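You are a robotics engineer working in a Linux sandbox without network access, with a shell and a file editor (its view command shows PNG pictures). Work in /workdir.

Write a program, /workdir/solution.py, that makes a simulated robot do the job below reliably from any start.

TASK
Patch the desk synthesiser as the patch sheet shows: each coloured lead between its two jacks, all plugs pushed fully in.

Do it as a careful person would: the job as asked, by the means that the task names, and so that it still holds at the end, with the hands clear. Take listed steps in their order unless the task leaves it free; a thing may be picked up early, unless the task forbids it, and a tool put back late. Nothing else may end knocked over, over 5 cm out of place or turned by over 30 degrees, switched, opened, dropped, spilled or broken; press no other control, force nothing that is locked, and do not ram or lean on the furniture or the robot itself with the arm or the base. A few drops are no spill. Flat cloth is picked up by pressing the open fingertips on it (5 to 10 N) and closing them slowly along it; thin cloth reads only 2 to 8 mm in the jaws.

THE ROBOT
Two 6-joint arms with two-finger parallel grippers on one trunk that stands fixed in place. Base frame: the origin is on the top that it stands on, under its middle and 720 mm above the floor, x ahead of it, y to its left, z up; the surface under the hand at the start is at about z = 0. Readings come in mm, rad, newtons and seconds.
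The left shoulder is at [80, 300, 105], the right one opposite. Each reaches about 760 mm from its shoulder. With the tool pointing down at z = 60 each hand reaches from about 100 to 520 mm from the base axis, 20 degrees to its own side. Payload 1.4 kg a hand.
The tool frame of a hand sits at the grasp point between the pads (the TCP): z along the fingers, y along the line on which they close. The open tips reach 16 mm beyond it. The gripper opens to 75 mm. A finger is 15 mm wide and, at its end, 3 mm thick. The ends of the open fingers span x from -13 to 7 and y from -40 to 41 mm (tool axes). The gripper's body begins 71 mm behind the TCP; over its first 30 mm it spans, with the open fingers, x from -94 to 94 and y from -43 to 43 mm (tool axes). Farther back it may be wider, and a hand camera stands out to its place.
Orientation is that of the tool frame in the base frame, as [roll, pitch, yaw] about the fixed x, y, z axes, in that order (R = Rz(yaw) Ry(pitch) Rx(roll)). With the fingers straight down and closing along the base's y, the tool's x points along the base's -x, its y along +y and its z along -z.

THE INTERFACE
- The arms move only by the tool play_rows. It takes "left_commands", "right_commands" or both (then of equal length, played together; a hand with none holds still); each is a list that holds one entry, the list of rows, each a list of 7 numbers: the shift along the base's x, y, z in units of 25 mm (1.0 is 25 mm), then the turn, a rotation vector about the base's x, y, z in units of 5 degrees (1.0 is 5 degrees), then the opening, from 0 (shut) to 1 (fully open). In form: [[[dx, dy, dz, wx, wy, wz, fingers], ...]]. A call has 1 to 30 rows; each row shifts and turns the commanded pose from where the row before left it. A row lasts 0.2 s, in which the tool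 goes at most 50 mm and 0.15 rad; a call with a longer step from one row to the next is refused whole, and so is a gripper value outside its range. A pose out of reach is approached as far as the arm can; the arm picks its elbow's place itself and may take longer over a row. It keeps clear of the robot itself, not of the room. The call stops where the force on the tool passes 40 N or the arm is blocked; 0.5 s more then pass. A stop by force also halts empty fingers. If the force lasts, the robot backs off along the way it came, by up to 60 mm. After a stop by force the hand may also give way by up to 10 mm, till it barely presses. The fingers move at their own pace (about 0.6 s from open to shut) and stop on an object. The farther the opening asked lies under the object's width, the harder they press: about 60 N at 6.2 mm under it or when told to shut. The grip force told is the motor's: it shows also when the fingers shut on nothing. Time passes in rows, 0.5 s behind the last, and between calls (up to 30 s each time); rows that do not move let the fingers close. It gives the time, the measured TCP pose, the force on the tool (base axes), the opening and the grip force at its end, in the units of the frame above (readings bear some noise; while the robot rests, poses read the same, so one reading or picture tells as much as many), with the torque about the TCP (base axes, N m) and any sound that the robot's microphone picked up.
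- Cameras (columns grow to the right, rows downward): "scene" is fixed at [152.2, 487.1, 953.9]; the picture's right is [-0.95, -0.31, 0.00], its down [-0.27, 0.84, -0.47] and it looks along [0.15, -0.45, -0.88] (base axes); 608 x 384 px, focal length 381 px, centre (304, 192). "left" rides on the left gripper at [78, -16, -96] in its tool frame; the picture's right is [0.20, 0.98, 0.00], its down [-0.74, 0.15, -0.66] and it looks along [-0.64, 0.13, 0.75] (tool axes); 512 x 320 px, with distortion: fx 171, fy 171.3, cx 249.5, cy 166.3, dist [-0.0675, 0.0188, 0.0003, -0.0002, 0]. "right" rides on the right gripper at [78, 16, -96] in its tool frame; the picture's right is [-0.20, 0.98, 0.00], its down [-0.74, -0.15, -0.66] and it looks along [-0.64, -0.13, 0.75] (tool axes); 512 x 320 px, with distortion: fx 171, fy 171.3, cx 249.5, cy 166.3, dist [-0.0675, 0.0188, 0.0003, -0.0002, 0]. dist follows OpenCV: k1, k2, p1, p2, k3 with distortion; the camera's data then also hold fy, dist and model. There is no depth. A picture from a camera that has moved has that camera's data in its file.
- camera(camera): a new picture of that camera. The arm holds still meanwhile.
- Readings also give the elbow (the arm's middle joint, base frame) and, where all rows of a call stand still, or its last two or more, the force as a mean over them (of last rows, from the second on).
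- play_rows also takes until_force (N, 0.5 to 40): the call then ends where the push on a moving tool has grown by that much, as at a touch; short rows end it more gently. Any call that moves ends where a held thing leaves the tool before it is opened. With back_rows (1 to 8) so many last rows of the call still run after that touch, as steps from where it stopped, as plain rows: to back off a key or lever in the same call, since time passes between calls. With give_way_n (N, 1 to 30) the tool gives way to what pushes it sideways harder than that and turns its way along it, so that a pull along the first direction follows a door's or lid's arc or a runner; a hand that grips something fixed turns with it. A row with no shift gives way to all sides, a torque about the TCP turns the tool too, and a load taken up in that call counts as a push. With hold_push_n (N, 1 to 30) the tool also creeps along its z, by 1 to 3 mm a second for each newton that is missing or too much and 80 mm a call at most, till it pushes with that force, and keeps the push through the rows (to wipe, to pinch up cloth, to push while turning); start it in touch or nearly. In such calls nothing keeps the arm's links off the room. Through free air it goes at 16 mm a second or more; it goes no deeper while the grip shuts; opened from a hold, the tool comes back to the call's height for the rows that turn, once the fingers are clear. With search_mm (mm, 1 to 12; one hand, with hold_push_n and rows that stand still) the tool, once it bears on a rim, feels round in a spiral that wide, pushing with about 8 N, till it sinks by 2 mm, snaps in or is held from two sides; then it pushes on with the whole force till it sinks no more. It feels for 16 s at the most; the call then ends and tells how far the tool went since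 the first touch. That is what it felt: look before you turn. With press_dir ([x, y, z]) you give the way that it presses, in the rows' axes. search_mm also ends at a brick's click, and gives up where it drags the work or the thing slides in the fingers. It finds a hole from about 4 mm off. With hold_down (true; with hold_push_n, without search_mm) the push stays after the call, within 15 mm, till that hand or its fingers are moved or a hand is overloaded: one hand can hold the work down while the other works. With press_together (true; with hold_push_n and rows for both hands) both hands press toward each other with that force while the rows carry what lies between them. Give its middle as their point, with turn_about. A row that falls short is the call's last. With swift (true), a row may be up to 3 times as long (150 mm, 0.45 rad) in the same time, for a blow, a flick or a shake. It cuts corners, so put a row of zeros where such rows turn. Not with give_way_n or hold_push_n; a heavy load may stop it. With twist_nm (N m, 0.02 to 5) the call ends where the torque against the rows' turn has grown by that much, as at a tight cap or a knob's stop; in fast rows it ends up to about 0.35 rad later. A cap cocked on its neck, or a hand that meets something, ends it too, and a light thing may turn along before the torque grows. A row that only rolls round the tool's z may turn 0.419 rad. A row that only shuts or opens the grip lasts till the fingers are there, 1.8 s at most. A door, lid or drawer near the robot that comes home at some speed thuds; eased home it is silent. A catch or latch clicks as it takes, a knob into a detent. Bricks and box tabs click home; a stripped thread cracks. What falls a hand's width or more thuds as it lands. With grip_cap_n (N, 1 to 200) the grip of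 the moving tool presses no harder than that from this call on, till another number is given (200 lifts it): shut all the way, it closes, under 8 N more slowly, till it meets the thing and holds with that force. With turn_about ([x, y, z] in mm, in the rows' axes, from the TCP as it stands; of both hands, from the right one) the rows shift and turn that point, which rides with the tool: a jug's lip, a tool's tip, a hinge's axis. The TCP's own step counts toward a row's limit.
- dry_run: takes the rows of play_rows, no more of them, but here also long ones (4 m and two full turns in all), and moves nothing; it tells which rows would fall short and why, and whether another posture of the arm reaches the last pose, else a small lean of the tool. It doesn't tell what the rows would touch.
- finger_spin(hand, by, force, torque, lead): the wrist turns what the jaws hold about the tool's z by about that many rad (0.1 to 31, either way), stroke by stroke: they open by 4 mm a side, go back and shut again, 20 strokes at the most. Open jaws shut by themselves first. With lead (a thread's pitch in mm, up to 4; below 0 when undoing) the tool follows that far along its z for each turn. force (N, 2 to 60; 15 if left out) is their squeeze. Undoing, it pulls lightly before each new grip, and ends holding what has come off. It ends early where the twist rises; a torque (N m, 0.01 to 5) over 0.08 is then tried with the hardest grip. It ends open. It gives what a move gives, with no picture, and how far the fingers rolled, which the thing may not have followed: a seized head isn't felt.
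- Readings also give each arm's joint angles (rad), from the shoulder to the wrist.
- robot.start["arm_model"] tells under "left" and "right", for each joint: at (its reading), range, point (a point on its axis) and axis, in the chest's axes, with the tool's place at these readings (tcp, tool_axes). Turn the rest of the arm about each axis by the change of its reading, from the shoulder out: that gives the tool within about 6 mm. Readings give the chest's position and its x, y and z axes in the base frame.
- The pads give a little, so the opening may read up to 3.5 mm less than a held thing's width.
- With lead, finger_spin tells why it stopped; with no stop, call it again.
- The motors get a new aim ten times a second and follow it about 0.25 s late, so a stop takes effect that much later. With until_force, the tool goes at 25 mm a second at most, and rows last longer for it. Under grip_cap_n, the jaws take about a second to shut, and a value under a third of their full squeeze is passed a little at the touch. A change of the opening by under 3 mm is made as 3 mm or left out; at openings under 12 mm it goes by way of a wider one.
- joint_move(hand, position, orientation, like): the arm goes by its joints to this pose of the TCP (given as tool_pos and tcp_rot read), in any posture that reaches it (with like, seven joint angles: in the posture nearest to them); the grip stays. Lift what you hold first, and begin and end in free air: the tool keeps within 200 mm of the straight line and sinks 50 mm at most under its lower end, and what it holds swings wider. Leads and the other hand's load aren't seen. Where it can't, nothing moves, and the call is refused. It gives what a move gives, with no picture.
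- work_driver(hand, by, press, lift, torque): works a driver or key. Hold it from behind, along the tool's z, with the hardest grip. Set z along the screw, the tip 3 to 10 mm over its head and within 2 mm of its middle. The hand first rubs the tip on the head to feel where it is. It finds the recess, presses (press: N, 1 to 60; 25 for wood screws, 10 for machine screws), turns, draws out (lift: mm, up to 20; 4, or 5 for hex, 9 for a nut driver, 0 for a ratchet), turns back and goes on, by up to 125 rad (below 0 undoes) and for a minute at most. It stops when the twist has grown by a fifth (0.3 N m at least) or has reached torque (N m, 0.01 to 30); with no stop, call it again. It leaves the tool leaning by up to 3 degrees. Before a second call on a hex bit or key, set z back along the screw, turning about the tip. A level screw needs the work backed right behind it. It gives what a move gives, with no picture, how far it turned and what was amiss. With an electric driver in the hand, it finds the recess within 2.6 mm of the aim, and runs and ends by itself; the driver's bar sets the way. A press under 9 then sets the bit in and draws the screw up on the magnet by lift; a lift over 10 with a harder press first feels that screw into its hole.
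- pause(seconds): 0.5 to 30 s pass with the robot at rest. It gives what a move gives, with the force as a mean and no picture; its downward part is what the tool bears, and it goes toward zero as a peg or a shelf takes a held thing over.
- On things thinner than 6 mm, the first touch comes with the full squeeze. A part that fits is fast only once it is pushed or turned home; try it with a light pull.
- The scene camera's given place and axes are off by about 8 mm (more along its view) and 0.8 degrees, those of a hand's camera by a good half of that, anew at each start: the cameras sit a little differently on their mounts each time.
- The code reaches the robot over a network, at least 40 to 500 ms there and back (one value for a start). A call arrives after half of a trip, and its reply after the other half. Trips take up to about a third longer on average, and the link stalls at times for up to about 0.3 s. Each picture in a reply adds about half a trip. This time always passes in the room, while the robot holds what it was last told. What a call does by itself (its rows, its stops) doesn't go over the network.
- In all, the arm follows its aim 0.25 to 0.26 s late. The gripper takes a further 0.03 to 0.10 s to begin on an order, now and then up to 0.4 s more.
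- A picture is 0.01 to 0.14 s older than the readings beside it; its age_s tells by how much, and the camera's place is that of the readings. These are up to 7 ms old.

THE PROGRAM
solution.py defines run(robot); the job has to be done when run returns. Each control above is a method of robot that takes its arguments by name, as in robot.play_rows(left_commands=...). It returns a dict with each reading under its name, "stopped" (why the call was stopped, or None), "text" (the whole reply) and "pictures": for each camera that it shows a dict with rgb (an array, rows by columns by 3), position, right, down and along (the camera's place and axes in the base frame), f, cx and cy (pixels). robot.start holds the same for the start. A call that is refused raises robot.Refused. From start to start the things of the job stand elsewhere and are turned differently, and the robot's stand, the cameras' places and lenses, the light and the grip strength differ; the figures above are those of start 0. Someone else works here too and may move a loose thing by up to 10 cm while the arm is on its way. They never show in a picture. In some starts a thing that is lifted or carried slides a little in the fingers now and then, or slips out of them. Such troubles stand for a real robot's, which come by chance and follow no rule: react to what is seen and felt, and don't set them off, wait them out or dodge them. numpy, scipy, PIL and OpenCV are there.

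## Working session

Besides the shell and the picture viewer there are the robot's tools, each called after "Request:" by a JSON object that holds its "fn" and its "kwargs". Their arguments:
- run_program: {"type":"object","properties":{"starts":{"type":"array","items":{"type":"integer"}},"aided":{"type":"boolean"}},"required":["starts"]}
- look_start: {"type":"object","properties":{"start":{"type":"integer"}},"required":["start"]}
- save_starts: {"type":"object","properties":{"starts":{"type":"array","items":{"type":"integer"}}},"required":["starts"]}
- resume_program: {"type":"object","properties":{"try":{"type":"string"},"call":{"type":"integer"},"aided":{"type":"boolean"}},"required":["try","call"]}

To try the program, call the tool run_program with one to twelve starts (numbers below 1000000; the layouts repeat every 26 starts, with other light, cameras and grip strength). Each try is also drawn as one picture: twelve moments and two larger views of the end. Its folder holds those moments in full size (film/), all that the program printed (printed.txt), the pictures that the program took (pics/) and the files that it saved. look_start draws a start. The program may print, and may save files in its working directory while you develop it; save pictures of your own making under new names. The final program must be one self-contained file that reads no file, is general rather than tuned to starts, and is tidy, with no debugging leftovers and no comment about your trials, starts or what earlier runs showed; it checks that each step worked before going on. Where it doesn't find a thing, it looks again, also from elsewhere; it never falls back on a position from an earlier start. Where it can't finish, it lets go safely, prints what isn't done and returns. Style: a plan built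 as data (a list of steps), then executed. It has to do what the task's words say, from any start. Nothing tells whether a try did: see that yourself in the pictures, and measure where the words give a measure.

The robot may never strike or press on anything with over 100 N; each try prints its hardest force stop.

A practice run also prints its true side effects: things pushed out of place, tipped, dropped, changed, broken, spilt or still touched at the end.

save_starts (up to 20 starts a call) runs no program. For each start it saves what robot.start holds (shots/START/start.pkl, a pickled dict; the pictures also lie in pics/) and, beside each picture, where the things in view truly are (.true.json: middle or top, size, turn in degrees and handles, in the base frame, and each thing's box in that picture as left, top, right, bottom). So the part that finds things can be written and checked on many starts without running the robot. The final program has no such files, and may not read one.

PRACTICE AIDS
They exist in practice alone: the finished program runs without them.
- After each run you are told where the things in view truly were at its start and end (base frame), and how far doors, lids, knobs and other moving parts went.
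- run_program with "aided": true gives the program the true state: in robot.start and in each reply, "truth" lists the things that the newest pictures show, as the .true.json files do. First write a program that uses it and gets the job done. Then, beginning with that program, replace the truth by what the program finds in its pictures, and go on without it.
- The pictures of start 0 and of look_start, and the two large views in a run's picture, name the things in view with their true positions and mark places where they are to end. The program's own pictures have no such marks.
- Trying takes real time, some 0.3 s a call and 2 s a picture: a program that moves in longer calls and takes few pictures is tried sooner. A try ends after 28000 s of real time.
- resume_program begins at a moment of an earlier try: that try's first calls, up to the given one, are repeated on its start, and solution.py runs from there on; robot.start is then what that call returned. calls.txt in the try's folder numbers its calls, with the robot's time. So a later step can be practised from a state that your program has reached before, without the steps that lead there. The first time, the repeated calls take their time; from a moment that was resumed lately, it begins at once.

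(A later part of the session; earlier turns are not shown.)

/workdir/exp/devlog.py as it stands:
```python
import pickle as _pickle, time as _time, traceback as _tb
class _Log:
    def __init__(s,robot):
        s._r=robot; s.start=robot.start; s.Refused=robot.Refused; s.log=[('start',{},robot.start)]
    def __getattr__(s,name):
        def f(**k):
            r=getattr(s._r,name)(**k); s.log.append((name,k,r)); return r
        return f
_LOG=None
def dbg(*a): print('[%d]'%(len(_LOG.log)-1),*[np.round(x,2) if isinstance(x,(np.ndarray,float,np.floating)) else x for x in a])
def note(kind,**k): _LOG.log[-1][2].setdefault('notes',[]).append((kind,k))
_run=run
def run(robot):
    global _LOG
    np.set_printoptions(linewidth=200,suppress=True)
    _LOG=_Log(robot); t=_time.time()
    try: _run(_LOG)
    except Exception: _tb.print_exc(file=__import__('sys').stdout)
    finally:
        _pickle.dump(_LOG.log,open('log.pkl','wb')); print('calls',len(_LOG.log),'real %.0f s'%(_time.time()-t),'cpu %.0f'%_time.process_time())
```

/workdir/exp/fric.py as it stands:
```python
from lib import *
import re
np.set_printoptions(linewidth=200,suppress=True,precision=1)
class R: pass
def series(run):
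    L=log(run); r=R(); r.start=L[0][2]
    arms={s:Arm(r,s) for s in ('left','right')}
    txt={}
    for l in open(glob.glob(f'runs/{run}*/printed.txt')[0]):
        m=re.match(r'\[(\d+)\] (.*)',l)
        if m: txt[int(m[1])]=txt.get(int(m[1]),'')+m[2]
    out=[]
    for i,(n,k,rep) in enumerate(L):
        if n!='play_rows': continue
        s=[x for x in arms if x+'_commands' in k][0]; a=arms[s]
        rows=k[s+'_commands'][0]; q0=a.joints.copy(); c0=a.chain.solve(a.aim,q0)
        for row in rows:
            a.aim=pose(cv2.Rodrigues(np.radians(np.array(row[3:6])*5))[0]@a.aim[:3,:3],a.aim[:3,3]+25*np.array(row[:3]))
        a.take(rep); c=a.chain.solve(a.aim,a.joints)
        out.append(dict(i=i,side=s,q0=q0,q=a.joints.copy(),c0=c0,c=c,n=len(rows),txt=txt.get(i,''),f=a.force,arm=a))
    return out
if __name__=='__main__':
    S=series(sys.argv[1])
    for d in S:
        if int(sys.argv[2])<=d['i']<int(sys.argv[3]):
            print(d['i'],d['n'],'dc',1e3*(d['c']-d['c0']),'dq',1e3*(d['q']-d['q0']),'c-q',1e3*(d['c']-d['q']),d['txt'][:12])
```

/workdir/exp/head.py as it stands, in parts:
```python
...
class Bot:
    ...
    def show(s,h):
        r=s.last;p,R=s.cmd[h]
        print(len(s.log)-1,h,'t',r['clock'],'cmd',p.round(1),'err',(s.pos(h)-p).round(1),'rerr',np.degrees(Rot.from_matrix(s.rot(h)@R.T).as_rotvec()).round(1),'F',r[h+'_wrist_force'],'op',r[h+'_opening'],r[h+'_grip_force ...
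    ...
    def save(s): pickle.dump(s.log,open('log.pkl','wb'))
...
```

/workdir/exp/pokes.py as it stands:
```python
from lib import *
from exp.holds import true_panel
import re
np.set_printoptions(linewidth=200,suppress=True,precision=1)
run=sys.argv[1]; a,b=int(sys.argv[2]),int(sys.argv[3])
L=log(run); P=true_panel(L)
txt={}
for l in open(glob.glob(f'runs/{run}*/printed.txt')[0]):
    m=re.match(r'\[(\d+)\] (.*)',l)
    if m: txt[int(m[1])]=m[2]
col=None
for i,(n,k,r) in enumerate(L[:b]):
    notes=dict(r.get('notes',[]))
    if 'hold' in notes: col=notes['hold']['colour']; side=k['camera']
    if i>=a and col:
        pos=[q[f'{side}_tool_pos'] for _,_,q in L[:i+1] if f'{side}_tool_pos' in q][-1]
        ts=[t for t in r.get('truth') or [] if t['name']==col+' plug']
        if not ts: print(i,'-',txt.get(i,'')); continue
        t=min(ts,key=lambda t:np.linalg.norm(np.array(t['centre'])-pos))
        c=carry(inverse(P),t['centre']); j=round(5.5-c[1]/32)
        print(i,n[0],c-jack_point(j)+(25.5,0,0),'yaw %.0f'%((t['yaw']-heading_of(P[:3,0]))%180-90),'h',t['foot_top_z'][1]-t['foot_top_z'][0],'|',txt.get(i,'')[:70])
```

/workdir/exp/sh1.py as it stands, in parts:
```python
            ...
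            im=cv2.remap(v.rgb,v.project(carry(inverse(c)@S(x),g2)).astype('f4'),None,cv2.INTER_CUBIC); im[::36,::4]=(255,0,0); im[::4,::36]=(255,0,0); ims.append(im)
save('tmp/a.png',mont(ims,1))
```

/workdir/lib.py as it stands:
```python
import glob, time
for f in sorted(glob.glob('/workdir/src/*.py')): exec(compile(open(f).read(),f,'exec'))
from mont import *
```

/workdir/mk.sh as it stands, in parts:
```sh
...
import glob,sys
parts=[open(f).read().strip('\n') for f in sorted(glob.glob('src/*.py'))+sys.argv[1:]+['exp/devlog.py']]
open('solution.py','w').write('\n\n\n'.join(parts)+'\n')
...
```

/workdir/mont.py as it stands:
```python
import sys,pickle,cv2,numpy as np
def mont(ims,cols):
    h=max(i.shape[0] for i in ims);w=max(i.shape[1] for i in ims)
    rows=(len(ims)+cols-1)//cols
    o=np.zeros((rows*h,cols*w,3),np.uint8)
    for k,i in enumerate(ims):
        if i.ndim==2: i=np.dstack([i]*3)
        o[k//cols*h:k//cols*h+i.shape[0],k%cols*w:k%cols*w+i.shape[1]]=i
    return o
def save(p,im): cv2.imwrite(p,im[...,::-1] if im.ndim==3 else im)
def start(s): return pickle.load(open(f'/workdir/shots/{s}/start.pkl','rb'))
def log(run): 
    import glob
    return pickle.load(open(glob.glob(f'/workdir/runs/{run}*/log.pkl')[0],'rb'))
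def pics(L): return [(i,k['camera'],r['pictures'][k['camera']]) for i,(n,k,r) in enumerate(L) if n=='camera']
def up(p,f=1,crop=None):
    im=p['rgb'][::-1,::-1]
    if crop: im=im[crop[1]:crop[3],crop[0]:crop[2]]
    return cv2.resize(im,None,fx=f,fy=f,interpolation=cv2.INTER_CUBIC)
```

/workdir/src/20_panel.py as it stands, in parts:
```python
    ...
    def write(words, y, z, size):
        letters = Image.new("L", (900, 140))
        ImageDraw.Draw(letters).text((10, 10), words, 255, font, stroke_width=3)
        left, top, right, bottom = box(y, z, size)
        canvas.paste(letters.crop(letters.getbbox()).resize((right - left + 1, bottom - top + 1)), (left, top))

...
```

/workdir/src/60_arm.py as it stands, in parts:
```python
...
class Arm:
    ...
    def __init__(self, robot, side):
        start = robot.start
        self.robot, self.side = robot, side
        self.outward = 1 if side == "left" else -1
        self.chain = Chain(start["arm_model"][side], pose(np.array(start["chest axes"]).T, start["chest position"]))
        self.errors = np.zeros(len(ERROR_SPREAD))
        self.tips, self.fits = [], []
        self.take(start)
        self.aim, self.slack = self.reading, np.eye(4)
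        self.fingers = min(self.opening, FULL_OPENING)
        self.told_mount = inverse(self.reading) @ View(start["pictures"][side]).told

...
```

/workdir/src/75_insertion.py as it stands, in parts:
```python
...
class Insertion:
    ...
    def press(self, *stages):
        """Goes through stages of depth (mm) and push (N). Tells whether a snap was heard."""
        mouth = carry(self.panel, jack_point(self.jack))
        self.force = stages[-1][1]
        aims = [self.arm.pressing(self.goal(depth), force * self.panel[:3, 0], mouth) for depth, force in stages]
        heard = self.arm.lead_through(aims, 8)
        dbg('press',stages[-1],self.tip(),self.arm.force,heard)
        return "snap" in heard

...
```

Request:
{"fn": "run_program", "kwargs": {"starts": [2,7,24], "aided": true}}

```text
start 2: the program ran to its end; ended at 749 s after 374 calls; force stops 0; side effects: none; picture: runs/014_start2/film.png
truly, at the start (base frame, mm): red patch lead middle [403.0, 439.0, 3.0]; red plug middle [526.0, 451.0, 6.0], turned -94.0 degrees; red plug middle [523.0, 411.0, 6.0], turned -94.0 degrees; yellow patch lead middle [379.0, -274.0, 3.0]; yellow plug middle [499.0, -249.0, 6.0], turned -85.0 degrees; yellow plug middle [503.0, -289.0, 6.0], turned -85.0 degrees; blue patch lead middle [202.0, 351.0, 3.0]; blue plug middle [326.0, 354.0, 6.0], turned -98.0 degrees; blue plug middle [321.0, 314.0, 6.0], turned -98.0 degrees; green patch lead middle [215.0, -324.0, 3.0]; green plug middle [338.0, -306.0, 6.0], turned -91.0 degrees; green plug middle [337.0, -347.0, 6.0], turned -91.0 degrees; orange patch lead middle [357.0, -356.0, 3.0]; orange plug middle [477.0, -389.0, 6.0], turned -114.0 degrees; orange plug middle [460.0, -425.0,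 6.0], turned -114.0 degrees; desk synthesiser middle [452.0, 38.0, 36.0], turned -91.0 degrees
truly, at the end (base frame, mm): red patch lead middle [259.0, 189.0, 14.0]; red plug middle [375.0, 151.0, 30.0], turned -91.0 degrees; red plug middle [375.0, 215.0, 30.0], turned -91.0 degrees; yellow patch lead middle [287.0, 73.0, 27.0]; yellow plug middle [375.0, 183.0, 30.0], turned 90.0 degrees; yellow plug middle [372.0, -41.0, 30.0], turned -91.0 degrees; blue patch lead middle [258.0, 90.0, 14.0]; blue plug middle [374.0, 119.0, 30.0], turned -90.0 degrees; blue plug middle [373.0, 55.0, 30.0], turned -91.0 degrees; green patch lead middle [259.0, -65.0, 22.0]; green plug middle [371.0, -105.0, 30.0], turned -91.0 degrees; green plug middle [372.0, -9.0, 30.0], turned -91.0 degrees; orange patch lead middle [257.0, -90.0, 20.0]; orange plug middle [371.0, -73.0, 30.0], turned 90.0 degrees; orange plug middle [371.0, -137.0, 30.0], turned -91.0 degrees; diffuser block middle [400.0, 573.0, 53.0], turned -90.0 degrees
 (-7, 0) [-5.65 -2.05 -7.15] [2.1 1.9 0.5] 
[279] lay [296.93 130.53] -0.83
[287] left sees y0.95/0.00(297,137,28)
[287] take yellow [297.81 137.6 ] 28.55 left (False, 28.0, 0) True
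[289] left sees y0.96/0.00(297,137,29)
[291] touch 7 -1.02 [-0.5  0.5  7.5]
[292] down 0.94 0.05 [-2.16 -0.81 -0.89] [-0.69 -0.01 -0.22] -1.02
[298] hold [0.08 0.37] 0.79 10.6
[301] aimed [0. 0.] [-3.93 -0.53  0.66]
[302] press (15, 16) [17.31 -0.73  1.45] [-16.2   1.   -0.1] snap
[303] press (np.float64(12.514161388432601), 0) [13.16 -1.34 -0.46] [ 1.2  0.7 -0.1] 
[306] seating 1 [ 1.09 -0.27] 0.96
[306] STEP green lead into AMPLIFIER IN
[306] take green [ 333.86 -345.89] 0.19 right (False, 28.0, 0) True
[310] right sees g0.88/0.41(302,-312,-54) g0.83/0.28(314,-294,-60)
[310] take green [ 314.75 -294.67] -60.97 right (False, 28.0, 0) True
[313] right sees g0.94/0.41(302,-310,-53) g0.94/0.31(314,-295,-63)
[315] touch 7 -0.13 [-0.8  1.6  7.4]
[316] down 0.86 0.01 [ 2.72  1.07 -0.11] [ 0.37 -0.07  0.52] -0.13
[319] touch 7 0.16 [-0.4  1.   5.3]
[320] down 0.88 0.01 [1.   1.51 0.21] [-0.11 -0.25  0.36] 0.16
[326] hold [ 1.13 -0.13] 0.83 10.6
[328] aimed [0. 0.] [-3.6   0.32 -0.01]
[329] press (15, 16) [19.76 -3.84  2.36] [-15.8  -0.8  -2.2] snap
[330] press (np.float64(14.964188764527012), 0) [14.51  0.57  0.31] [0.1 0.3 0. ] 
[334] seating 10 [0.27 0.13] 0.96
[334] STEP green lead into FILTER OUT
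[336] right sees g0.94/0.00(284,-272,-64)
[336] take green [ 284.7  -272.22] -64.42 right (False, 28.0, 0) True
[338] right sees g0.95/0.00(284,-273,-63)
[340] touch 7 -0.1 [-2.   0.5  9.8]
[341] down 0.82 0.0 [ 3.11 -0.24 -0.09] [ 0.11 -0.32  0.01] -0.1
[344] touch 7 0.33 [-1.1  0.9  5.2]
[345] down 0.79 0.0 [0.44 1.28 0.49] [-0.41 -0.11  0.52] 0.33
[351] hold [ 0.94 -0.18] 0.83 10.4
[354] aimed [0. 0.] [-5.03  0.04 -0.77]
[355] press (15, 16) [18.79 -4.74  2.43] [-16.5  -0.9  -1.1] snap
[356] press (np.float64(13.985609582323622), 0) [14.08 -0.89  0.62] [ 0.5  0.9 -0.5] 
[359] seating 7 [-0.15 -0.18] 0.96
[359] STEP check all plugs
[363] seating 0 [ 0.9  -0.39] 0.95
[363] seating 1 [ 0.67 -0.27] 0.96
[363] seating 2 [0.82 0.08] 0.96
[365] seating 3 [ 0.62 -0.19] 0.91
[365] seating 5 [0.05 0.31] 0.92
[369] seating 7 [-0.22 -0.15] 0.96
[369] seating 8 [0.77 0.18] 0.95
[371] seating 9 [ 0.55 -0.21] 0.96
[371] seating 10 [0.32 0.08] 0.95
[371] seating 11 [1.38 0.54] 0.95
[371] STEP clear the left hand
[372] STEP clear the right hand
The synthesiser is patched.
calls 375 real 1393 s cpu 96

start 7: the program ran to its end; ended at 255 s after 107 calls; force stops 0; side effects: none; picture: runs/014_start7/film.png
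truly, at the start (base frame, mm): red patch lead middle [206.0, 460.0, 3.0]; red plug middle [329.0, 475.0, 6.0], turned -92.0 degrees; red plug middle [328.0, 435.0, 6.0], turned -92.0 degrees; yellow patch lead middle [322.0, -218.0, 3.0]; yellow plug middle [428.0, -154.0, 6.0], turned -68.0 degrees; yellow plug middle [443.0, -191.0, 6.0], turned -68.0 degrees; blue patch lead middle [319.0, 357.0, 3.0]; blue plug middle [429.0, 416.0, 6.0], turned -71.0 degrees; blue plug middle [442.0, 378.0, 6.0], turned -71.0 degrees; green patch lead middle [345.0, -326.0, 3.0]; green plug middle [448.0, -257.0, 6.0], turned -65.0 degrees; green plug middle [464.0, -293.0, 6.0], turned -65.0 degrees; orange patch lead middle [376.0, -403.0, 3.0]; orange plug middle [488.0, -348.0, 6.0], turned -73.0 degrees; orange plug middle [499.0, -386.0, 6.0], turned -73.0 degrees; desk synthesiser middle [351.0, 106.0, 36.0], turned -87.0 degrees
truly, at the end (base frame, mm): red patch lead middle [206.0, 460.0, 3.0]; red plug middle [329.0, 475.0, 6.0], turned -92.0 degrees; red plug middle [328.0, 435.0, 6.0], turned -92.0 degrees; yellow patch lead middle [322.0, -218.0, 3.0]; yellow plug middle [428.0, -154.0, 6.0], turned -68.0 degrees; yellow plug middle [443.0, -191.0, 6.0], turned -68.0 degrees; blue patch lead middle [319.0, 357.0, 3.0]; blue plug middle [429.0, 416.0, 6.0], turned -71.0 degrees; blue plug middle [442.0, 378.0, 6.0], turned -71.0 degrees; green patch lead middle [345.0, -326.0, 3.0]; green plug middle [448.0, -257.0, 6.0], turned -65.0 degrees; green plug middle [464.0, -293.0, 6.0], turned -65.0 degrees; orange patch lead middle [376.0, -403.0, 3.0]; orange plug middle [488.0, -348.0, 6.0], turned -73.0 degrees; orange plug middle [499.0, -386.0, 6.0],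 turned -73.0 degrees; desk synthesiser middle [351.0, 106.0, 36.0], turned -87.0 degrees
[0] STEP park the left arm
[2] STEP park the right arm
[3] STEP measure the left fingers
[7] STEP measure the left arm
[9] left cal 0.95 0.27 [287.16 104.53   0.     0.     0.     3.43]
[11] left cal 0.75 0.51 [284.58 107.65   0.     0.     0.     3.78]
[13] left cal 0.96 1.06 [283.61 107.18   0.     0.     0.     3.46]
[15] left cal 0.94 1.31 [282.41 108.72   0.     0.     0.     3.88]
[17] left cal 0.87 1.37 [282.16 109.07   0.     0.     0.     3.9 ]
[17] STEP measure the right fingers
[22] STEP measure the right arm
[24] right cal 0.49 1.37 [282.86 108.49   0.     0.     0.     3.87]
[26] right cal 0.78 1.37 [283.38 107.68   0.     0.     0.     3.79]
[28] right cal 0.79 1.37 [283.68 107.07   0.     0.     0.     3.78]
[30] right cal 0.76 1.37 [283.05 107.32   0.     0.     0.     3.81]
[32] right cal 0.97 1.38 [282.69 107.11   0.     0.     0.     3.81]
[32] STEP read the sheet
[32] sheet 0.72 ryrbub?gyo??
[32] sheet 0.75 ?yr?ub?gyo?o
[32] sheet 0.71 ???bub?gyo?o
[36] sheet 0.71 ryrbub?gyo?o
[39] sheet 0.72 ryrbub?gyogo
[42] sheet 0.73 ryrb?bugyo?o
[45] sheet 0.75 ryrb?b?gyo?o
[48] sheet 0.65 ryrbub??yo?o
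[51] sheet 0.63 ryrbub?gyo?o
[54] sheet 0.61 ryrbub?gyo?o
[57] sheet 0.67 ryrbub?gyo?o
read the sheet: the patch sheet couldn't be read
[57] STEP read the sheet
[57] sheet 0.72 ryrbub?gyo??
[57] sheet 0.75 ?yr?ub?gyo?o
[57] sheet 0.71 ???bub?gyo?o
[60] sheet 0.71 ryrbub?gyo?o
[63] sheet 0.73 ryrbub?gyogo
[66] sheet 0.72 ryrbub?gyo?o
[69] sheet 0.76 ryrbub?gyo?o
[72] sheet 0.65 ryrbub?gyo?o
[75] sheet 0.58 ryrbub?gyo?o
[78] sheet 0.63 ryrbub?gyo?o
[81] sheet 0.66 ryrbub?gyo?o
read the sheet: the patch sheet couldn't be read
[81] STEP read the sheet
[81] sheet 0.72 ryrbub?gyo??
[81] sheet 0.75 ?yr?ub?gyo?o
[81] sheet 0.71 ???bub?gyo?o
[84] sheet 0.71 ryrbub?gyo?o
[87] sheet 0.72 ryrbub?gyogo
[90] sheet 0.72 ryrb?bugyo?o
[93] sheet 0.75 ryrbub?gyo?o
[96] sheet 0.66 ryrbub??yo?o
[99] sheet 0.62 ryrbub?gyo?o
[102] sheet 0.62 ryrbub?gyo?o
[105] sheet 0.67 ryrbub?gyo?o
read the sheet: the patch sheet couldn't be read
[105] STEP clear the left hand
[106] STEP clear the right hand
Not done: read the sheet
calls 108 real 273 s cpu 54

start 24: the program ran to its end; ended at 667 s after 296 calls; force stops 0; side effects: none; picture: runs/014_start24/film.png
truly, at the start (base frame, mm): red patch lead middle [457.0, 283.0, 38.0]; red plug middle [539.0, 359.0, 6.0], turned -59.0 degrees; red plug middle [561.0, 324.0, 6.0], turned -59.0 degrees; yellow patch lead middle [216.0, -291.0, 3.0]; yellow plug middle [315.0, -217.0, 6.0], turned -62.0 degrees; yellow plug middle [334.0, -252.0, 6.0], turned -62.0 degrees; blue patch lead middle [337.0, 367.0, 3.0]; blue plug middle [460.0, 380.0, 6.0], turned -93.0 degrees; blue plug middle [458.0, 340.0, 6.0], turned -93.0 degrees; green patch lead middle [328.0, -284.0, 6.0]; green plug middle [451.0, -285.0, 6.0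], turned -101.0 degrees; green plug middle [443.0, -324.0, 6.0], turned -101.0 degrees; orange patch lead middle [380.0, -447.0, 3.0]; orange plug middle [484.0, -379.0, 6.0], turned -66.0 degrees; orange plug middle [500.0, -416.0, 6.0], turned -66.0 degrees; desk synthesiser middle [419.0, 57.0, 36.0], turned -87.0 degrees
truly, at the end (base frame, mm): red patch lead middle [358.0, 189.0, 46.0]; red plug middle [217.0, 229.0, 6.0], turned -22.0 degrees; red plug middle [530.0, 255.0, 14.0], turned -26.0 degrees; yellow patch lead middle [247.0, 78.0, 22.0]; yellow plug middle [345.0, -27.0, 30.0], turned -87.0 degrees; yellow plug middle [332.0, 196.0, 30.0], turned -87.0 degrees; blue patch lead middle [221.0, 96.0, 16.0]; blue plug middle [335.0, 132.0, 30.0], turned -86.0 degrees; blue plug middle [339.0, 69.0, 30.0], turned -87.0 degrees; green patch lead middle [235.0, -47.0, 18.0]; green plug middle [343.0, 5.0, 30.0], turned 94.0 degrees; green plug middle [348.0, -91.0, 30.0], turned -87.0 degrees; orange patch lead middle [232.0, -102.0, 15.0]; orange plug middle [350.0, -123.0, 30.0], turned -87.0 degrees; orange plug middle [346.0, -59.0, 30.0], turned -87.0 degrees; diffuser block middle [400.0, 573.0, 53.0], turned -90.0 degrees
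57] seating 1 [ 0.44 -0.06] 0.96
[257] STEP check all plugs
[261] seating 1 [ 0.63 -0.15] 0.97
[263] seating 3 [ 0.31 -0.09] 0.9
[263] seating 5 [0.19 0.06] 0.92
[265] seating 7 [ 0.3  -0.22] 0.96
[265] seating 8 [0.79 0.16] 0.95
[269] seating 9 [1.1  0.04] 0.96
[269] seating 10 [1.03 0.44] 0.93
[269] seating 11 [1.42 0.54] 0.96
[269] STEP red lead into SEQUENCER PITCH
red lead into SEQUENCER PITCH: the red plug lies where no hand can take it
[269] STEP red lead into SEQUENCER PITCH
red lead into SEQUENCER PITCH: the red plug lies where no hand can take it
[269] STEP red lead into SEQUENCER PITCH
red lead into SEQUENCER PITCH: the red plug lies where no hand can take it
[269] STEP red lead into OSCILLATOR PITCH
red lead into OSCILLATOR PITCH: the red plug lies where no hand can take it
[269] STEP red lead into OSCILLATOR PITCH
red lead into OSCILLATOR PITCH: the red plug lies where no hand can take it
[269] STEP red lead into OSCILLATOR PITCH
red lead into OSCILLATOR PITCH: the red plug lies where no hand can take it
[269] STEP check all plugs
[273] seating 1 [ 0.44 -0.14] 0.96
[275] seating 3 [ 0.58 -0.31] 0.9
[275] seating 5 [0.21 0.15] 0.92
[277] seating 7 [ 0.58 -0.17] 0.96
[277] seating 8 [0.84 0.33] 0.96
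[281] seating 9 [ 1.41 -0.09] 0.96
[281] seating 10 [0.81 0.4 ] 0.94
[281] seating 11 [1.33 0.46] 0.96
[281] STEP red lead into SEQUENCER PITCH
red lead into SEQUENCER PITCH: the red plug lies where no hand can take it
[281] STEP red lead into SEQUENCER PITCH
red lead into SEQUENCER PITCH: the red plug lies where no hand can take it
[281] STEP red lead into SEQUENCER PITCH
red lead into SEQUENCER PITCH: the red plug lies where no hand can take it
[281] STEP red lead into OSCILLATOR PITCH
red lead into OSCILLATOR PITCH: the red plug lies where no hand can take it
[281] STEP red lead into OSCILLATOR PITCH
red lead into OSCILLATOR PITCH: the red plug lies where no hand can take it
[281] STEP red lead into OSCILLATOR PITCH
red lead into OSCILLATOR PITCH: the red plug lies where no hand can take it
[281] STEP check all plugs
[285] seating 1 [ 0.38 -0.12] 0.95
[287] seating 3 [ 0.56 -0.21] 0.91
[287] seating 5 [0.2  0.12] 0.91
[289] seating 7 [ 0.57 -0.15] 0.96
[289] seating 8 [0.91 0.18] 0.96
[293] seating 9 [ 1.3  -0.09] 0.96
[293] seating 10 [0.82 0.45] 0.95
[293] seating 11 [1.18 0.52] 0.96
[293] STEP clear the left hand
[294] STEP clear the right hand
Not done: red lead into SEQUENCER PITCH; red lead into OSCILLATOR PITCH
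calls 297 real 1036 s cpu 81
```

```bash
cd /workdir; python3 - <<'E'
s=open('exp/devlog.py').read()
s=s.replace("def dbg(*a): print('[%d]'%(len(_LOG.log)-1),*[np.round(x,2) if isinstance(x,(np.ndarray,float,np.floating)) else x for x in a])",
"""_OUT=[]
def dbg(*a): _OUT.append(' '.join(str(y) for y in ['[%d]'%(len(_LOG.log)-1)]+[np.round(x,2) if isinstance(x,(np.ndarray,float,np.floating)) else x for x in a]))
_print=print
def print(*a):
    dbg('PRINT',*a); _print(*a)""")
s=s.replace("_pickle.dump(","open('dbg.txt','w').write('\\n'.join(_OUT)+'\\n'); _pickle.dump(")
open('exp/devlog.py','w').write(s)
E
for r in 014_start2 014_start24 014_start7 013_start0; do cp runs/$r/printed.txt runs/$r/dbg.txt; done; sed -i 's/printed.txt/dbg.txt/' exp/pokes.py exp/fric.py
sed -i "s/dbg('press',stages\[-1\],/dbg('press',np.array(stages[-1]),/" src/75_insertion.py
grep -v " cal \|sheet\|touch\|press (np\|press (-" runs/014_start2/dbg.txt | cut -c1-150 | sed -n 6,135p
```

```text
[22] STEP measure the right arm
[32] STEP look over the desk
[35] right sees g0.95/0.13(335,-345,0) o0.94/0.03(458,-424,-25) y0.93/0.00(498,-249,5) g0.92/0.36(337,-306,-3) y0.92/0.01(501,-288,5) o0.91/0.13(464,-
[37] right sees o0.96/0.20(459,-425,-25) o0.95/0.15(476,-389,-25) y0.95/0.03(499,-250,5) y0.94/0.05(502,-290,5)
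[40] left sees r0.96/0.08(525,413,-3) r0.95/0.02(528,453,-4) b0.93/0.01(328,355,-9) b0.74/0.00(323,315,-10)
[42] left sees r0.96/0.04(530,450,-4) r0.95/0.02(527,410,-4) g0.68/0.58(722,163,-26) g0.67/0.37(708,170,159)
[45] right sees g0.95/0.40(336,-343,-1) g0.85/0.46(336,-301,-1) y0.72/0.00(435,-249,-6) y0.69/1.13(316,-291,179) y0.67/0.31(463,-287,0)
[47] right sees g0.94/0.27(333,-345,0) g0.93/0.48(337,-306,-4) o0.93/0.02(457,-423,-25) y0.91/0.15(495,-249,5) o0.90/0.02(473,-388,-25) y0.74/0.00(425
[50] left sees b0.96/0.00(327,353,-7) b0.94/0.00(321,313,-6)
[50] STEP blue lead into OSCILLATOR RAMP
[50] take blue [327.01 353.1 ] -7.68 left (False, 28.0, 0) True
[52] left sees b0.94/0.00(326,355,-8) b0.93/0.00(322,314,-9)
[55] down 0.82 0.0 [ 5.71 -0.1  -0.15] [ 0.32 -0.15  0.21] -0.19
[59] down 0.81 0.0 [ 0.19  0.23 -0.23] [-0.03 -0.25  0.56] -0.3
[65] hold [0.96 0.14] 0.8 10.4
[68] aimed [0. 0.] [-4.63  0.74 -1.63]
[69] press (15, 16) [15.2  -0.    1.75] [-16.4   1.5  -4.1] snap
[73] seating 3 [0.45 0.05] 0.95
[73] STEP blue lead into FILTER IN
[75] left sees b0.95/0.00(336,305,52) b0.73/0.35(328,651,82)
[75] take blue [336.93 305.93] 52.26 left (False, 28.0, 0) True
[77] left sees b0.91/0.00(336,305,52)
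[80] down 0.76 0.03 [ 4.81  0.82 -0.25] [-0.6  -0.02 -0.06] -0.39
[84] down 0.69 0.03 [ 2.02 -2.03 -0.04] [ 0.21 -0.49 -0.61] -0.14
[90] hold [1.98 0.12] 0.79 10.6
[93] aimed [0. 0.] [-4.66 -0.97 -0.96]
[94] press (15, 16) [12.7   0.56  1.43] [-17.4   3.6  -1.7] 
[95] stuck [11.83  0.02  0.09]
[102] seating 5 [0.16 0.33] 0.95
[102] STEP red lead into SEQUENCER PITCH
[102] take red [527.78 410.64] -4.21 left (False, 28.0, 0) True
[104] left sees r0.96/0.01(530,452,-4) r0.96/0.01(527,412,-3)
[107] down 0.9 0.04 [5.32 0.09 1.76] [ 0.4  -0.15  0.22] 1.71
[111] down 0.92 0.06 [-0.47 -1.03  1.82] [0.2  0.48 0.17] 1.76
[117] hold [1.24 0.15] 0.75 10.6
[119] aimed [0. 0.] [-4.7   0.38 -1.14]
[120] press (15, 16) [18.71  0.37  0.73] [-16.6   0.9  -2. ] snap
[124] seating 0 [ 0.99 -0.3 ] 0.96
[124] STEP red lead into OSCILLATOR PITCH
[126] left sees r0.66/0.01(449,420,-150)
[128] left sees r0.95/0.03(447,420,27)
[128] take red [447.73 420.84] 27.65 left (False, 28.0, 0) True
[130] left sees r0.96/0.02(448,420,27)
[133] down 0.88 0.01 [2.62 1.92 1.16] [-0.16 -0.02  0.22] 1.1
[137] down 0.89 0.01 [ 0.56 -0.04  1.26] [ 0.16 -0.14  0.08] 1.24
[143] hold [-0.39  0.27] 0.8 10.3
[145] aimed [0. 0.] [-3.99  0.11  0.02]
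[146] press (15, 16) [15.57 -0.42  1.39] [-17.5   2.1   0.6] snap
[150] seating 2 [0.65 0.05] 0.96
[150] STEP orange lead into AMPLIFIER LEVEL
[150] take orange [ 457.22 -423.77] -25.32 right (False, 28.0, 0) True
[154] right sees o0.95/0.14(457,-426,-25) o0.94/0.20(472,-389,-24)
[157] down 0.95 0.01 [-1.22 -1.38 -0.33] [0.15 0.08 0.08] -0.36
[163] hold [-0.29 -0.34] 0.87 10.6
[165] aimed [0. 0.] [-4.2   0.6   0.83]
[166] press (15, 16) [19.63 -3.97  2.2 ] [-17.4  -0.7  -1.1] snap
[170] seating 11 [0.62 0.39] 0.96
[170] STEP orange lead into ENVELOPE OUT
[172] right sees o0.91/0.03(451,-359,-26)
[172] take orange [ 451.13 -359.98] -26.68 right (False, 28.0, 0) True
[174] right sees o0.95/0.06(450,-360,-26)
[177] down 0.93 0.03 [ 2.75  0.03 -0.28] [ 0.38 -0.37  0.57] -0.27
[181] down 0.93 0.04 [ 1.03 -0.26  0.28] [-0.51 -0.59 -0.72] 0.28
[187] hold [ 0.69 -0.21] 0.86 10.6
[189] aimed [0. 0.] [-4.75  0.03 -0.73]
[190] press (15, 16) [18.   -3.74  1.98] [-17.3  -2.   -1.3] snap
[194] seating 9 [ 0.77 -0.07] 0.96
[194] STEP yellow lead into ENVELOPE GATE
[194] take yellow [ 502.61 -290.28] 5.08 right (False, 28.0, 0) True
[196] right sees y0.97/0.00(497,-250,5) y0.96/0.09(501,-289,5)
[199] down 0.96 0.0 [-1.24 -0.5  -0.43] [-0.53  0.02 -0.72] -0.46
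[205] hold [-0.7  -0.49] 0.85 10.6
[208] aimed [0. 0.] [-5.11 -0.22 -0.34]
[209] press (15, 16) [19.18 -5.14  2.56] [-16.4  -1.1  -0.9] snap
[213] seating 8 [0.79 0.04] 0.95
[213] STEP yellow lead into SEQUENCER GATE
[215] right sees y0.95/0.00(468,-231,-25)
[215] take yellow [ 468.42 -231.64] -25.07 right (False, 2, 0) False
[217] right sees y0.95/0.00(467,-230,-25)
[220] down 0.95 0.03 [-0.93  1.65 -2.39] [-0.25 -0.27 -0.35] -2.47
[224] lay [295.19  10.55] -0.83
[231] right sees y0.93/0.05(318,12,96) y0.71/0.00(317,-45,41) y0.70/0.03(328,-40,-170) y0.68/0.33(231,-127,-147) y0.68/0.62(210,-130,-178) y0.67/0.26(
[231] take yellow [318.4   12.44] 96.81 right (False, 28.0, -12) True
[233] right sees y0.90/0.05(314,13,76)
[236] down 0.52 0.29 [-0.06 -0.94  0.26] [0.09 0.02 0.12] 0.29
[242] hold [ 0.21 -1.81] 0.66 10.3
[243] aimed [0. 0.] [-6.89  0.14  0.25]
[244] press (15, 16) [11.75 -4.17  1.07] [-18.6  -2.7   0.8] 
[245] stuck [2.04 2.65 0.33]
[247] aimed [0. 0.] [-5.11 -0.34  0.68]
[248] press (15, 16) [ 9.28 -3.25  8.8 ] [-18.8  -2.    3.2] 
[249] stuck [-0.23  3.44  8.3 ]
[251] aimed [0. 0.] [-5.92  0.08 -0.46]
[252] press (15, 16) [ 8.94 -3.62  8.94] [-18.4  -2.    0. ] 
[253] stuck [-0.55  3.02  8.32]
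[255] aimed [0. 0.] [-5.81  0.12  1.01]
[256] press (15, 16) [ 9.12 -3.76  7.43] [-18.3  -1.   -0.3] 
[257] stuck [-0.49  3.09  6.82]
[259] aimed [0. 0.] [-5.2  -0.79 -0.61]
[260] press (15, 16) [ 9.11 -3.21  9.93] [-18.1  -0.6  -0.2] 
[261] stuck [-0.5   3.31  9.32]
[263] aimed [0. 0.] [-6.3  -0.52  0.06]
[264] press (15, 16) [ 9.26 -2.07  9.21] [-17.8  -2.    1.2] 
[265] stuck [-0.56  4.7   8.79]
[267] aimed [0. 0.] [-5.09 -0.33 -0.05]
[268] press (15, 16) [ 9.09 -2.01 10.15] [-17.6  -1.7   0.9] 
[269] stuck [-0.46  4.58  9.86]
[273] aimed [0. 0.] [-5.74  0.03  1.03]
[274] press (15, 16) [ 9.31 -4.56  3.22] [-18.5  -2.2   1.6] 
[275] stuck [-0.6   2.09  2.63]
[279] lay [296.93 130.53] -0.83
[287] left sees y0.95/0.00(297,137,28)
[287] take yellow [297.81 137.6 ] 28.55 left (False, 28.0, 0) True
[289] left sees y0.96/0.00(297,137,29)
[292] down 0.94 0.05 [-2.16 -0.81 -0.89] [-0.69 -0.01 -0.22] -1.02
[298] hold [0.08 0.37] 0.79 10.6
[301] aimed [0. 0.] [-3.93 -0.53  0.66]
[302] press (15, 16) [17.31 -0.73  1.45] [-16.2   1.   -0.1] snap
[306] seating 1 [ 1.09 -0.27] 0.96
[306] STEP green lead into AMPLIFIER IN
[306] take green [ 333.86 -345.89] 0.19 right (False, 28.0, 0) True
[310] right sees g0.88/0.41(302,-312,-54) g0.83/0.28(314,-294,-60)
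[310] take green [ 314.75 -294.67] -60.97 right (False, 28.0, 0) True
[313] right sees g0.94/0.41(302,-310,-53) g0.94/0.31(314,-295,-63)
[316] down 0.86 0.01 [ 2.72  1.07 -0.11] [ 0.37 -0.07  0.52] -0.13
[320] down 0.88 0.01 [1.   1.51 0.21] [-0.11 -0.25  0.36] 0.16
[326] hold [ 1.13 -0.13] 0.83 10.6
[328] aimed [0. 0.] [-3.6   0.32 -0.01]
[329] press (15, 16) [19.76 -3.84  2.36] [-15.8  -0.8  -2.2] snap
[334] seating 10 [0.27 0.13] 0.96
```

```bash
cd /workdir; python3 exp/pokes.py 014_start2 242 277; python3 exp/holds.py 014_start2 014_start24
```

```text
242 c [-13.9  -1.3   5. ] yaw 11 h 29.0 | hold [ 0.21 -1.81] 0.66 10.3
243 p [-8.9 -0.2  3. ] yaw 11 h 29.0 | aimed [0. 0.] [-6.89  0.14  0.25]
244 p [1.1 0.9 3. ] yaw 14 h 30.0 | press (15, 16) [11.75 -4.17  1.07] [-18.6  -2.7   0.8] 
245 c [1.1 0.9 3. ] yaw 14 h 30.0 | stuck [2.04 2.65 0.33]
246 p [-1.9 -1.2 -6. ] yaw 12 h 29.0 | press (-7, 0) [-4.78 -0.11 -6.99] [0.2 1.7 0.2] 
247 p [-2.9 -1.2  1. ] yaw 11 h 29.0 | aimed [0. 0.] [-5.11 -0.34  0.68]
248 p [2.1 1.9 9. ] yaw 14 h 29.0 | press (15, 16) [ 9.28 -3.25  8.8 ] [-18.8  -2.    3.2] 
249 c [2.1 1.9 9. ] yaw 14 h 29.0 | stuck [-0.23  3.44  8.3 ]
250 p [-3.9 -1.2 -2. ] yaw 12 h 29.0 | press (-7, 0) [-6.48  0.32 -1.97] [0.9 0.4 0.2] 
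251 p [-3.9 -1.2  0. ] yaw 12 h 30.0 | aimed [0. 0.] [-5.92  0.08 -0.46]
252 p [1.1 1.9 9. ] yaw 14 h 29.0 | press (15, 16) [ 8.94 -3.62  8.94] [-18.4  -2.    0. ] 
253 c [1.1 1.9 9. ] yaw 14 h 29.0 | stuck [-0.55  3.02  8.32]
254 p [-5.9 -1.2  0. ] yaw 12 h 29.0 | press (-7, 0) [-8.72 -0.46 -0.09] [ 1.6  1.9 -0.4] 
255 p [-4.9 -0.2  1. ] yaw 12 h 29.0 | aimed [0. 0.] [-5.81  0.12  1.01]
256 p [1.1 1.9 8. ] yaw 14 h 30.0 | press (15, 16) [ 9.12 -3.76  7.43] [-18.3  -1.   -0.3] 
257 c [1.1 1.9 8. ] yaw 14 h 30.0 | stuck [-0.49  3.09  6.82]
258 p [-3.9 -1.2 -1. ] yaw 12 h 29.0 | press (-7, 0) [-6.36  0.01 -0.86] [1.  1.4 0. ] 
259 p [-1.8 -2.2  0. ] yaw 12 h 29.0 | aimed [0. 0.] [-5.2  -0.79 -0.61]
260 p [ 2.1  1.9 10. ] yaw 14 h 30.0 | press (15, 16) [ 9.11 -3.21  9.93] [-18.1  -0.6  -0.2] 
261 c [ 2.1  1.9 10. ] yaw 14 h 30.0 | stuck [-0.5   3.31  9.32]
262 p [-3.9 -1.2  0. ] yaw 12 h 30.0 | press (-7, 0) [-6.81 -0.26  0.14] [0.8 1.2 0.7] 
263 p [-3.9 -1.2  0. ] yaw 12 h 29.0 | aimed [0. 0.] [-6.3  -0.52  0.06]
264 p [2.1 2.9 9. ] yaw 14 h 29.0 | press (15, 16) [ 9.26 -2.07  9.21] [-17.8  -2.    1.2] 
265 c [2.1 2.9 9. ] yaw 14 h 29.0 | stuck [-0.56  4.7   8.79]
266 p [-1.9 -1.2  0. ] yaw 11 h 30.0 | press (-7, 0) [-5.07 -0.38 -0.57] [-1.  -1.  -0.7] 
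267 p [-1.9 -1.2  0. ] yaw 12 h 30.0 | aimed [0. 0.] [-5.09 -0.33 -0.05]
268 p [ 2.1  2.9 11. ] yaw 14 h 29.0 | press (15, 16) [ 9.09 -2.01 10.15] [-17.6  -1.7   0.9] 
269 c [ 2.1  2.9 11. ] yaw 14 h 29.0 | stuck [-0.46  4.58  9.86]
270 p [-5.9  0.8  0. ] yaw 12 h 30.0 | press (-7, 0) [-8.56  1.71 -0.17] [ 0.1  1.4 -0.5] 
271 p [-4.9  0.8  3. ] yaw 12 h 29.0 | 
272 p [-4.9  1.8  3. ] yaw 12 h 30.0 | 
273 p [-4.9 -0.2  2. ] yaw 12 h 29.0 | aimed [0. 0.] [-5.74  0.03  1.03]
274 p [1.1 0.9 4. ] yaw 15 h 30.0 | press (15, 16) [ 9.31 -4.56  3.22] [-18.5  -2.2   1.6] 
275 c [1.1 0.9 4. ] yaw 15 h 30.0 | stuck [-0.6   2.09  2.63]
276 p [-2.8 -3.2 -7. ] yaw 12 h 31.0 | press (-7, 0) [-5.65 -2.05 -7.15] [2.1 1.9 0.5] 
true panel [384.4  38.8   0.    0.    0.   -0.8]
65 l b true [-29.5  78.8  34. ] true-est [ 5.6 -0.7  0.6] true-fit [ 3.4 -0.7  0.6] axis [-0.2 -0.1] true yaw -0.22977214671058732 90 [28.0, 40.0] held [-1.1 -0.  12. ]
90 l b true [-26.7  18.8  35. ] true-est [ 6.4 -0.4  0.5] true-fit [ 1.9 -0.4  0.5] axis [0.4 0.2] true yaw 0.7702278532894127 90 [28.0, 42.0] held [-0.4  0.  11.5]
117 l r true [-31.8 178.8  34. ] true-est [ 1.9 -0.4  1.3] true-fit [-0.9 -0.4  1.3] axis [-0.3  0.1] true yaw -0.22977214671058732 91 [27.0, 41.0] held [-1.9 -0.  12.4]
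143 l r true [-34.  113.8  33. ] true-est [ 1.8 -0.4  0.7] true-fit [ 2.7 -0.4  0.7] axis [ 0.  -0.1] true yaw 0.7702278532894127 90 [26.0, 40.0] held [-0.9  0.  12. ]
163 r o true [ -38.1 -176.3   32. ] true-est [-1.3 -0.4  0. ] true-fit [-0.6 -0.4  0. ] axis [ 0.2 -0.1] true yaw -0.22977214671058732 90 [26.0, 39.0] held [-2.7  0.  12.6]
187 r o true [ -36.  -110.3   32. ] true-est [2.6 0.  0.3] true-fit [1.  0.  0.3] axis [ 0.3 -0.2] true yaw -0.22977214671058732 90 [23.0, 40.0] held [-0.5  0.  11.3]
205 r y true [-38.4 -81.3  33. ] true-est [-0.9 -0.8  0.2] true-fit [ 0.7 -0.8  0.2] axis [0.2 0.5] true yaw -0.22977214671058732 90 [26.0, 39.0] held [-2.9  0.  12.6]
242 r y true [-39.4 142.7  35. ] true-est [-0.2 -1.1  2.4] true-fit [-0.6 -1.1  2.4] axis [ 0.2 -0.1] true yaw 10.770227853289413 73 [21.0, 50.0] held [-0.5  0.  14.2]
298 l y true [-35.4 147.7  34. ] true-est [ 0.8 -0.2  1.3] true-fit [ 0.6 -0.2  1.3] axis [0.4 0.1] true yaw 0.7702278532894127 90 [25.0, 42.0] held [-3.8  0.  13.1]
326 r g true [ -37.5 -143.3   32. ] true-est [ 2.8 -0.6  0. ] true-fit [ 0.2 -0.6  0.1] axis [-0.5 -0.6] true yaw -1.2297721467105873 89 [25.0, 39.0] held [-1.6  0.  12. ]
351 r g true [-38.8 -48.3  32. ] true-est [ 3.7 -0.6 -0.1] true-fit [ 1.5 -0.6 -0.1] axis [-0.4 -0.6] true yaw -0.22977214671058732 89 [24.0, 40.0] held [-2.2  0.  12.1]
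true panel [351.5  53.3   0.    0.    0.    3.3]
55 l b true [-30.   78.6  34. ] true-est [ 5.4 -0.4  0.7] true-fit [ 2.3 -0.4  0.7] axis [-0.2 -0.1] true yaw -0.26406793736454404 90 [27.0, 40.0] held [-1.4  0.  11.9]
85 l b true [-29.7  14.4  32. ] true-est [6.  0.3 0. ] true-fit [1.  0.3 0. ] axis [-0.1  0.1] true yaw -0.26406793736454404 90 [26.0, 39.0] held [ 1.2  0.  10.7]
110 r g true [ -32.7 -143.7   32. ] true-est [ 4.1 -0.5 -0. ] true-fit [ 1.5 -0.5 -0. ] axis [ 0.1 -0.1] true yaw -0.26406793736454404 90 [26.0, 39.0] held [-0.4  0.  11.4]
134 r g true [-38.2 -47.2  32. ] true-est [-0.5 -0.   0. ] true-fit [-0. -0.  0.] axis [-0.1 -0.2] true yaw -1.264067937364544 88 [23.0, 41.0] held [-0.6 -0.  11.5]
183 r o true [ -32.4 -173.7   29. ] true-est [ 4.2  0.  -0.5] true-fit [ 2.3  0.  -0.5] axis [ 0.1 -0.3] true yaw -0.26406793736454404 90 [23.0, 35.0] held [-0.7  0.  12.1]
207 r o true [ -36.8 -110.4   31. ] true-est [0.7 0.1 0.7] true-fit [-0.4  0.2  0.7] axis [-0.2 -0.2] true yaw -0.26406793736454404 90 [24.0, 37.0] held [ 0.   0.  11.1]
226 r y true [-34.  -79.5  30. ] true-est [ 3.  -0.1  0.2] true-fit [-0.5 -0.1  0.2] axis [-0.1  0.2] true yaw -0.26406793736454404 91 [23.0, 37.0] held [ 1.7  0.  10.2]
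251 r y true [-35.3 144.   29. ] true-est [3.3 0.3 0.6] true-fit [2.8 0.3 0.6] axis [0.3 0.7] true yaw -0.26406793736454404 90 [21.0, 37.0] held [-1.1 -0.  11.8]
```

```bash
cd /workdir; grep -v " cal \|sheet\|touch\|press (np\|press (-\|seating" runs/014_start24/dbg.txt | cut -c1-150 | sed -n 7,100p
```

```text
[32] STEP look over the desk
[35] right sees y0.96/0.01(320,-216,28) g0.95/0.00(446,-323,-10) g0.95/0.00(456,-284,-10) o0.94/0.09(505,-417,22) y0.89/0.16(339,-251,28) o0.86/0.07(4
[37] right sees g0.95/0.00(456,-286,-11) g0.95/0.00(448,-324,-11) o0.95/0.00(489,-380,23) o0.95/0.01(505,-417,22)
[40] left sees r0.95/0.01(572,322,30) r0.95/0.00(549,358,30) b0.94/0.00(465,339,-4) b0.94/0.00(465,380,-3) y0.74/0.39(267,668,-107)
[40] STEP blue lead into OSCILLATOR RAMP
[40] take blue [465.95 380.13] -3.74 left (False, 28.0, 0) True
[42] left sees b0.94/0.00(468,378,-4) b0.94/0.01(467,337,-4)
[45] down 0.83 0.0 [7.31 0.23 2.04] [-0.15 -0.03 -0.15] 2.02
[49] down 0.83 0.0 [ 0.79 -1.98  1.99] [ 0.31 -0.67  0.52] 2.02
[55] hold [1.42 0.34] 0.78 10.6
[56] aimed [0. 0.] [-5.65  0.61 -0.2 ]
[57] press (15, 16) [ 1.17 -1.66 -4.43] [-19.5  -1.9   2.5] 
[58] stuck [-2.2   1.3  -5.46]
[61] aimed [0. 0.] [-5.08 -0.12  0.46]
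[62] press (15, 16) [15.92 -2.29  0.45] [-16.9  -0.1  -1.7] snap
[66] STEP blue lead into FILTER IN
[68] left sees
[70] left sees b0.95/0.00(332,328,47)
[70] take blue [332.01 328.11] 47.75 left (False, 28.0, 0) True
[72] left sees b0.91/0.00(331,328,48)
[75] down 0.76 0.05 [ 4.79 -0.89  0.83] [ 0.03 -0.14  0.08] 0.84
[79] down 0.74 0.05 [ 2.17 -0.64  0.53] [ 0.63 -0.31  0.57] 0.47
[85] hold [ 2.29 -0.19] 0.78 10.3
[88] aimed [0. 0.] [-5.23  0.6  -0.54]
[89] press (15, 16) [16.54 -2.06  0.63] [-17.9  -0.4  -1.2] snap
[93] STEP green lead into AMPLIFIER IN
[93] take green [ 448.33 -324.52] -11.02 right (False, 28.0, 0) True
[97] right sees g0.95/0.00(454,-284,-11) g0.95/0.00(446,-324,-11)
[100] down 0.87 0.0 [ 5.81 -0.44  0.65] [ 0.26  0.26 -0.06] 0.56
[104] down 0.88 0.0 [ 0.91 -0.04  0.88] [-0.08 -0.17  0.05] 0.87
[110] hold [ 1.05 -0.23] 0.75 10.6
[111] aimed [0. 0.] [-6.98 -0.41 -0.71]
[112] press (15, 16) [ 4.69 -3.42 -0.46] [-20.   -2.    4.5] 
[113] stuck [-1.88  0.39 -2.54]
[116] aimed [0. 0.] [-5.12 -0.19 -0.19]
[117] press (15, 16) [19.   -3.62  2.1 ] [-15.1  -2.3  -0.7] snap
[121] STEP green lead into FILTER OUT
[123] right sees g0.96/0.00(434,-269,-3)
[123] take green [ 434.66 -269.87] -3.85 right (False, 28.0, 0) True
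[125] right sees g0.94/0.00(432,-268,-3)
[128] down 0.9 0.0 [1.06 0.77 0.55] [-0.35 -0.3  -0.63] 0.57
[134] hold [-0.18 -0.62] 0.88 10.6
[137] aimed [0. 0.] [-5.05 -1.64 -1.55]
[138] press (15, 16) [ 6.05 -2.96  5.32] [-19.   -2.2   2.3] 
[139] stuck [-0.47  1.14  3.43]
[141] aimed [0. 0.] [-5.85  0.18  0.82]
[142] press (15, 16) [19.15 -3.73  2.68] [-16.   -2.4  -0.4] snap
[146] STEP red lead into SEQUENCER PITCH
[146] take red [549.72 358.04] 30.4 left (False, 14, -12) False
[150] left sees r0.96/0.00(554,360,31) r0.95/0.01(576,324,31)
[153] down 0.95 0.0 [ 6.57 -0.68  2.72] [ 0.18 -0.07 -0.19] 2.65
[157] down 0.95 0.0 [0.99 2.11 2.62] [ 0.03 -0.42  0.06] 2.58
[161] lay [217.08 226.17] 3.18
red lead into SEQUENCER PITCH: the red plug lies where no hand can take it
[165] STEP red lead into SEQUENCER PITCH
red lead into SEQUENCER PITCH: the red plug lies where no hand can take it
[166] STEP red lead into SEQUENCER PITCH
red lead into SEQUENCER PITCH: the red plug lies where no hand can take it
[166] STEP red lead into OSCILLATOR PITCH
red lead into OSCILLATOR PITCH: the red plug lies where no hand can take it
[166] STEP red lead into OSCILLATOR PITCH
red lead into OSCILLATOR PITCH: the red plug lies where no hand can take it
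[166] STEP red lead into OSCILLATOR PITCH
red lead into OSCILLATOR PITCH: the red plug lies where no hand can take it
[166] STEP orange lead into AMPLIFIER LEVEL
[166] take orange [ 489.54 -380.39] 23.18 right (False, 28.0, 0) True
[170] right sees o0.96/0.01(504,-416,23) o0.95/0.04(487,-380,23)
[173] down 0.92 0.0 [ 2.99 -2.56  0.71] [-0.12 -0.09 -0.23] 0.71
[177] down 0.92 0.01 [-0.67  0.63  1.3 ] [-0.17 -0.26  0.06] 1.27
[183] hold [ 0.8  -0.06] 0.83 10.3
[184] aimed [0. 0.] [-6.13  0.32 -0.67]
[185] press (15, 16) [ 6.18 -4.49 -1.05] [-17.2  -2.5   1.1] 
[186] stuck [ 0.84 -0.99 -3.58]
[189] aimed [0. 0.] [-5.12  0.74  0.2 ]
[190] press (15, 16) [19.3  -2.63  3.61] [-16.2  -2.1  -0.3] snap
[194] STEP orange lead into ENVELOPE OUT
[196] right sees o0.93/0.00(414,-357,-35)
[196] take orange [ 414.59 -357.96] -35.31 right (False, 28.0, 0) True
[198] right sees o0.96/0.02(413,-359,-35)
[201] down 0.93 0.01 [ 2.28 -1.22  0.39] [-0.   -0.27 -0.53] 0.34
[207] hold [ 0.46 -0.17] 0.87 10.6
[210] aimed [0. 0.] [-4.25  0.08  0.2 ]
[211] press (15, 16) [19.62 -3.35  2.4 ] [-15.4  -1.   -0.4] snap
[215] STEP yellow lead into ENVELOPE GATE
[215] take yellow [ 320.77 -216.55] 28.25 right (False, 28.0, 0) True
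[217] right sees y0.97/0.00(337,-250,27) y0.97/0.00(318,-216,26)
[220] down 0.92 0.08 [ 2.33 -0.32  0.22] [-0.63 -0.1  -0.7 ] 0.16
[226] hold [1.43 0.13] 0.87 10.6
[228] aimed [0. 0.] [-4.96  0.58 -0.27]
[229] press (15, 16) [20.19 -3.56  1.81] [-15.7  -2.7  -1.2] snap
[233] STEP yellow lead into SEQUENCER GATE
[235] right sees y0.94/0.00(343,-250,-38)
[235] take yellow [ 344.  -250.1] -38.12 right (False, 28.0, 0) True
[237] right sees y0.96/0.00(343,-250,-38)
```

```bash
cd /workdir; cat > exp/show.py <<'E'
from lib import *
# show.py run zoom crop idx...
L=log(sys.argv[1]); f=float(sys.argv[2]); crop={'all':None,'mid':(136,60,376,260),'tip':(196,90,316,210)}[sys.argv[3]]
ims=[]
for i in map(int,sys.argv[4:]):
    n,k,r=L[i]
    while n!='camera': i-=1; n,k,r=L[i]
    im=np.ascontiguousarray(up(r['pictures'][k['camera']],f,crop)); im=(255*(im/255.)**0.7).astype(np.uint8)
    cv2.putText(im,str(i),(4,14),0,0.5,(255,255,0),1); ims.append(im)
save('tmp/a.png',mont(ims,max(1,min(len(ims),1540//ims[0].shape[1]))))
E
python3 exp/show.py 014_start2 2 mid 231 233 236 242 298 80
```

```text
(no output)
```

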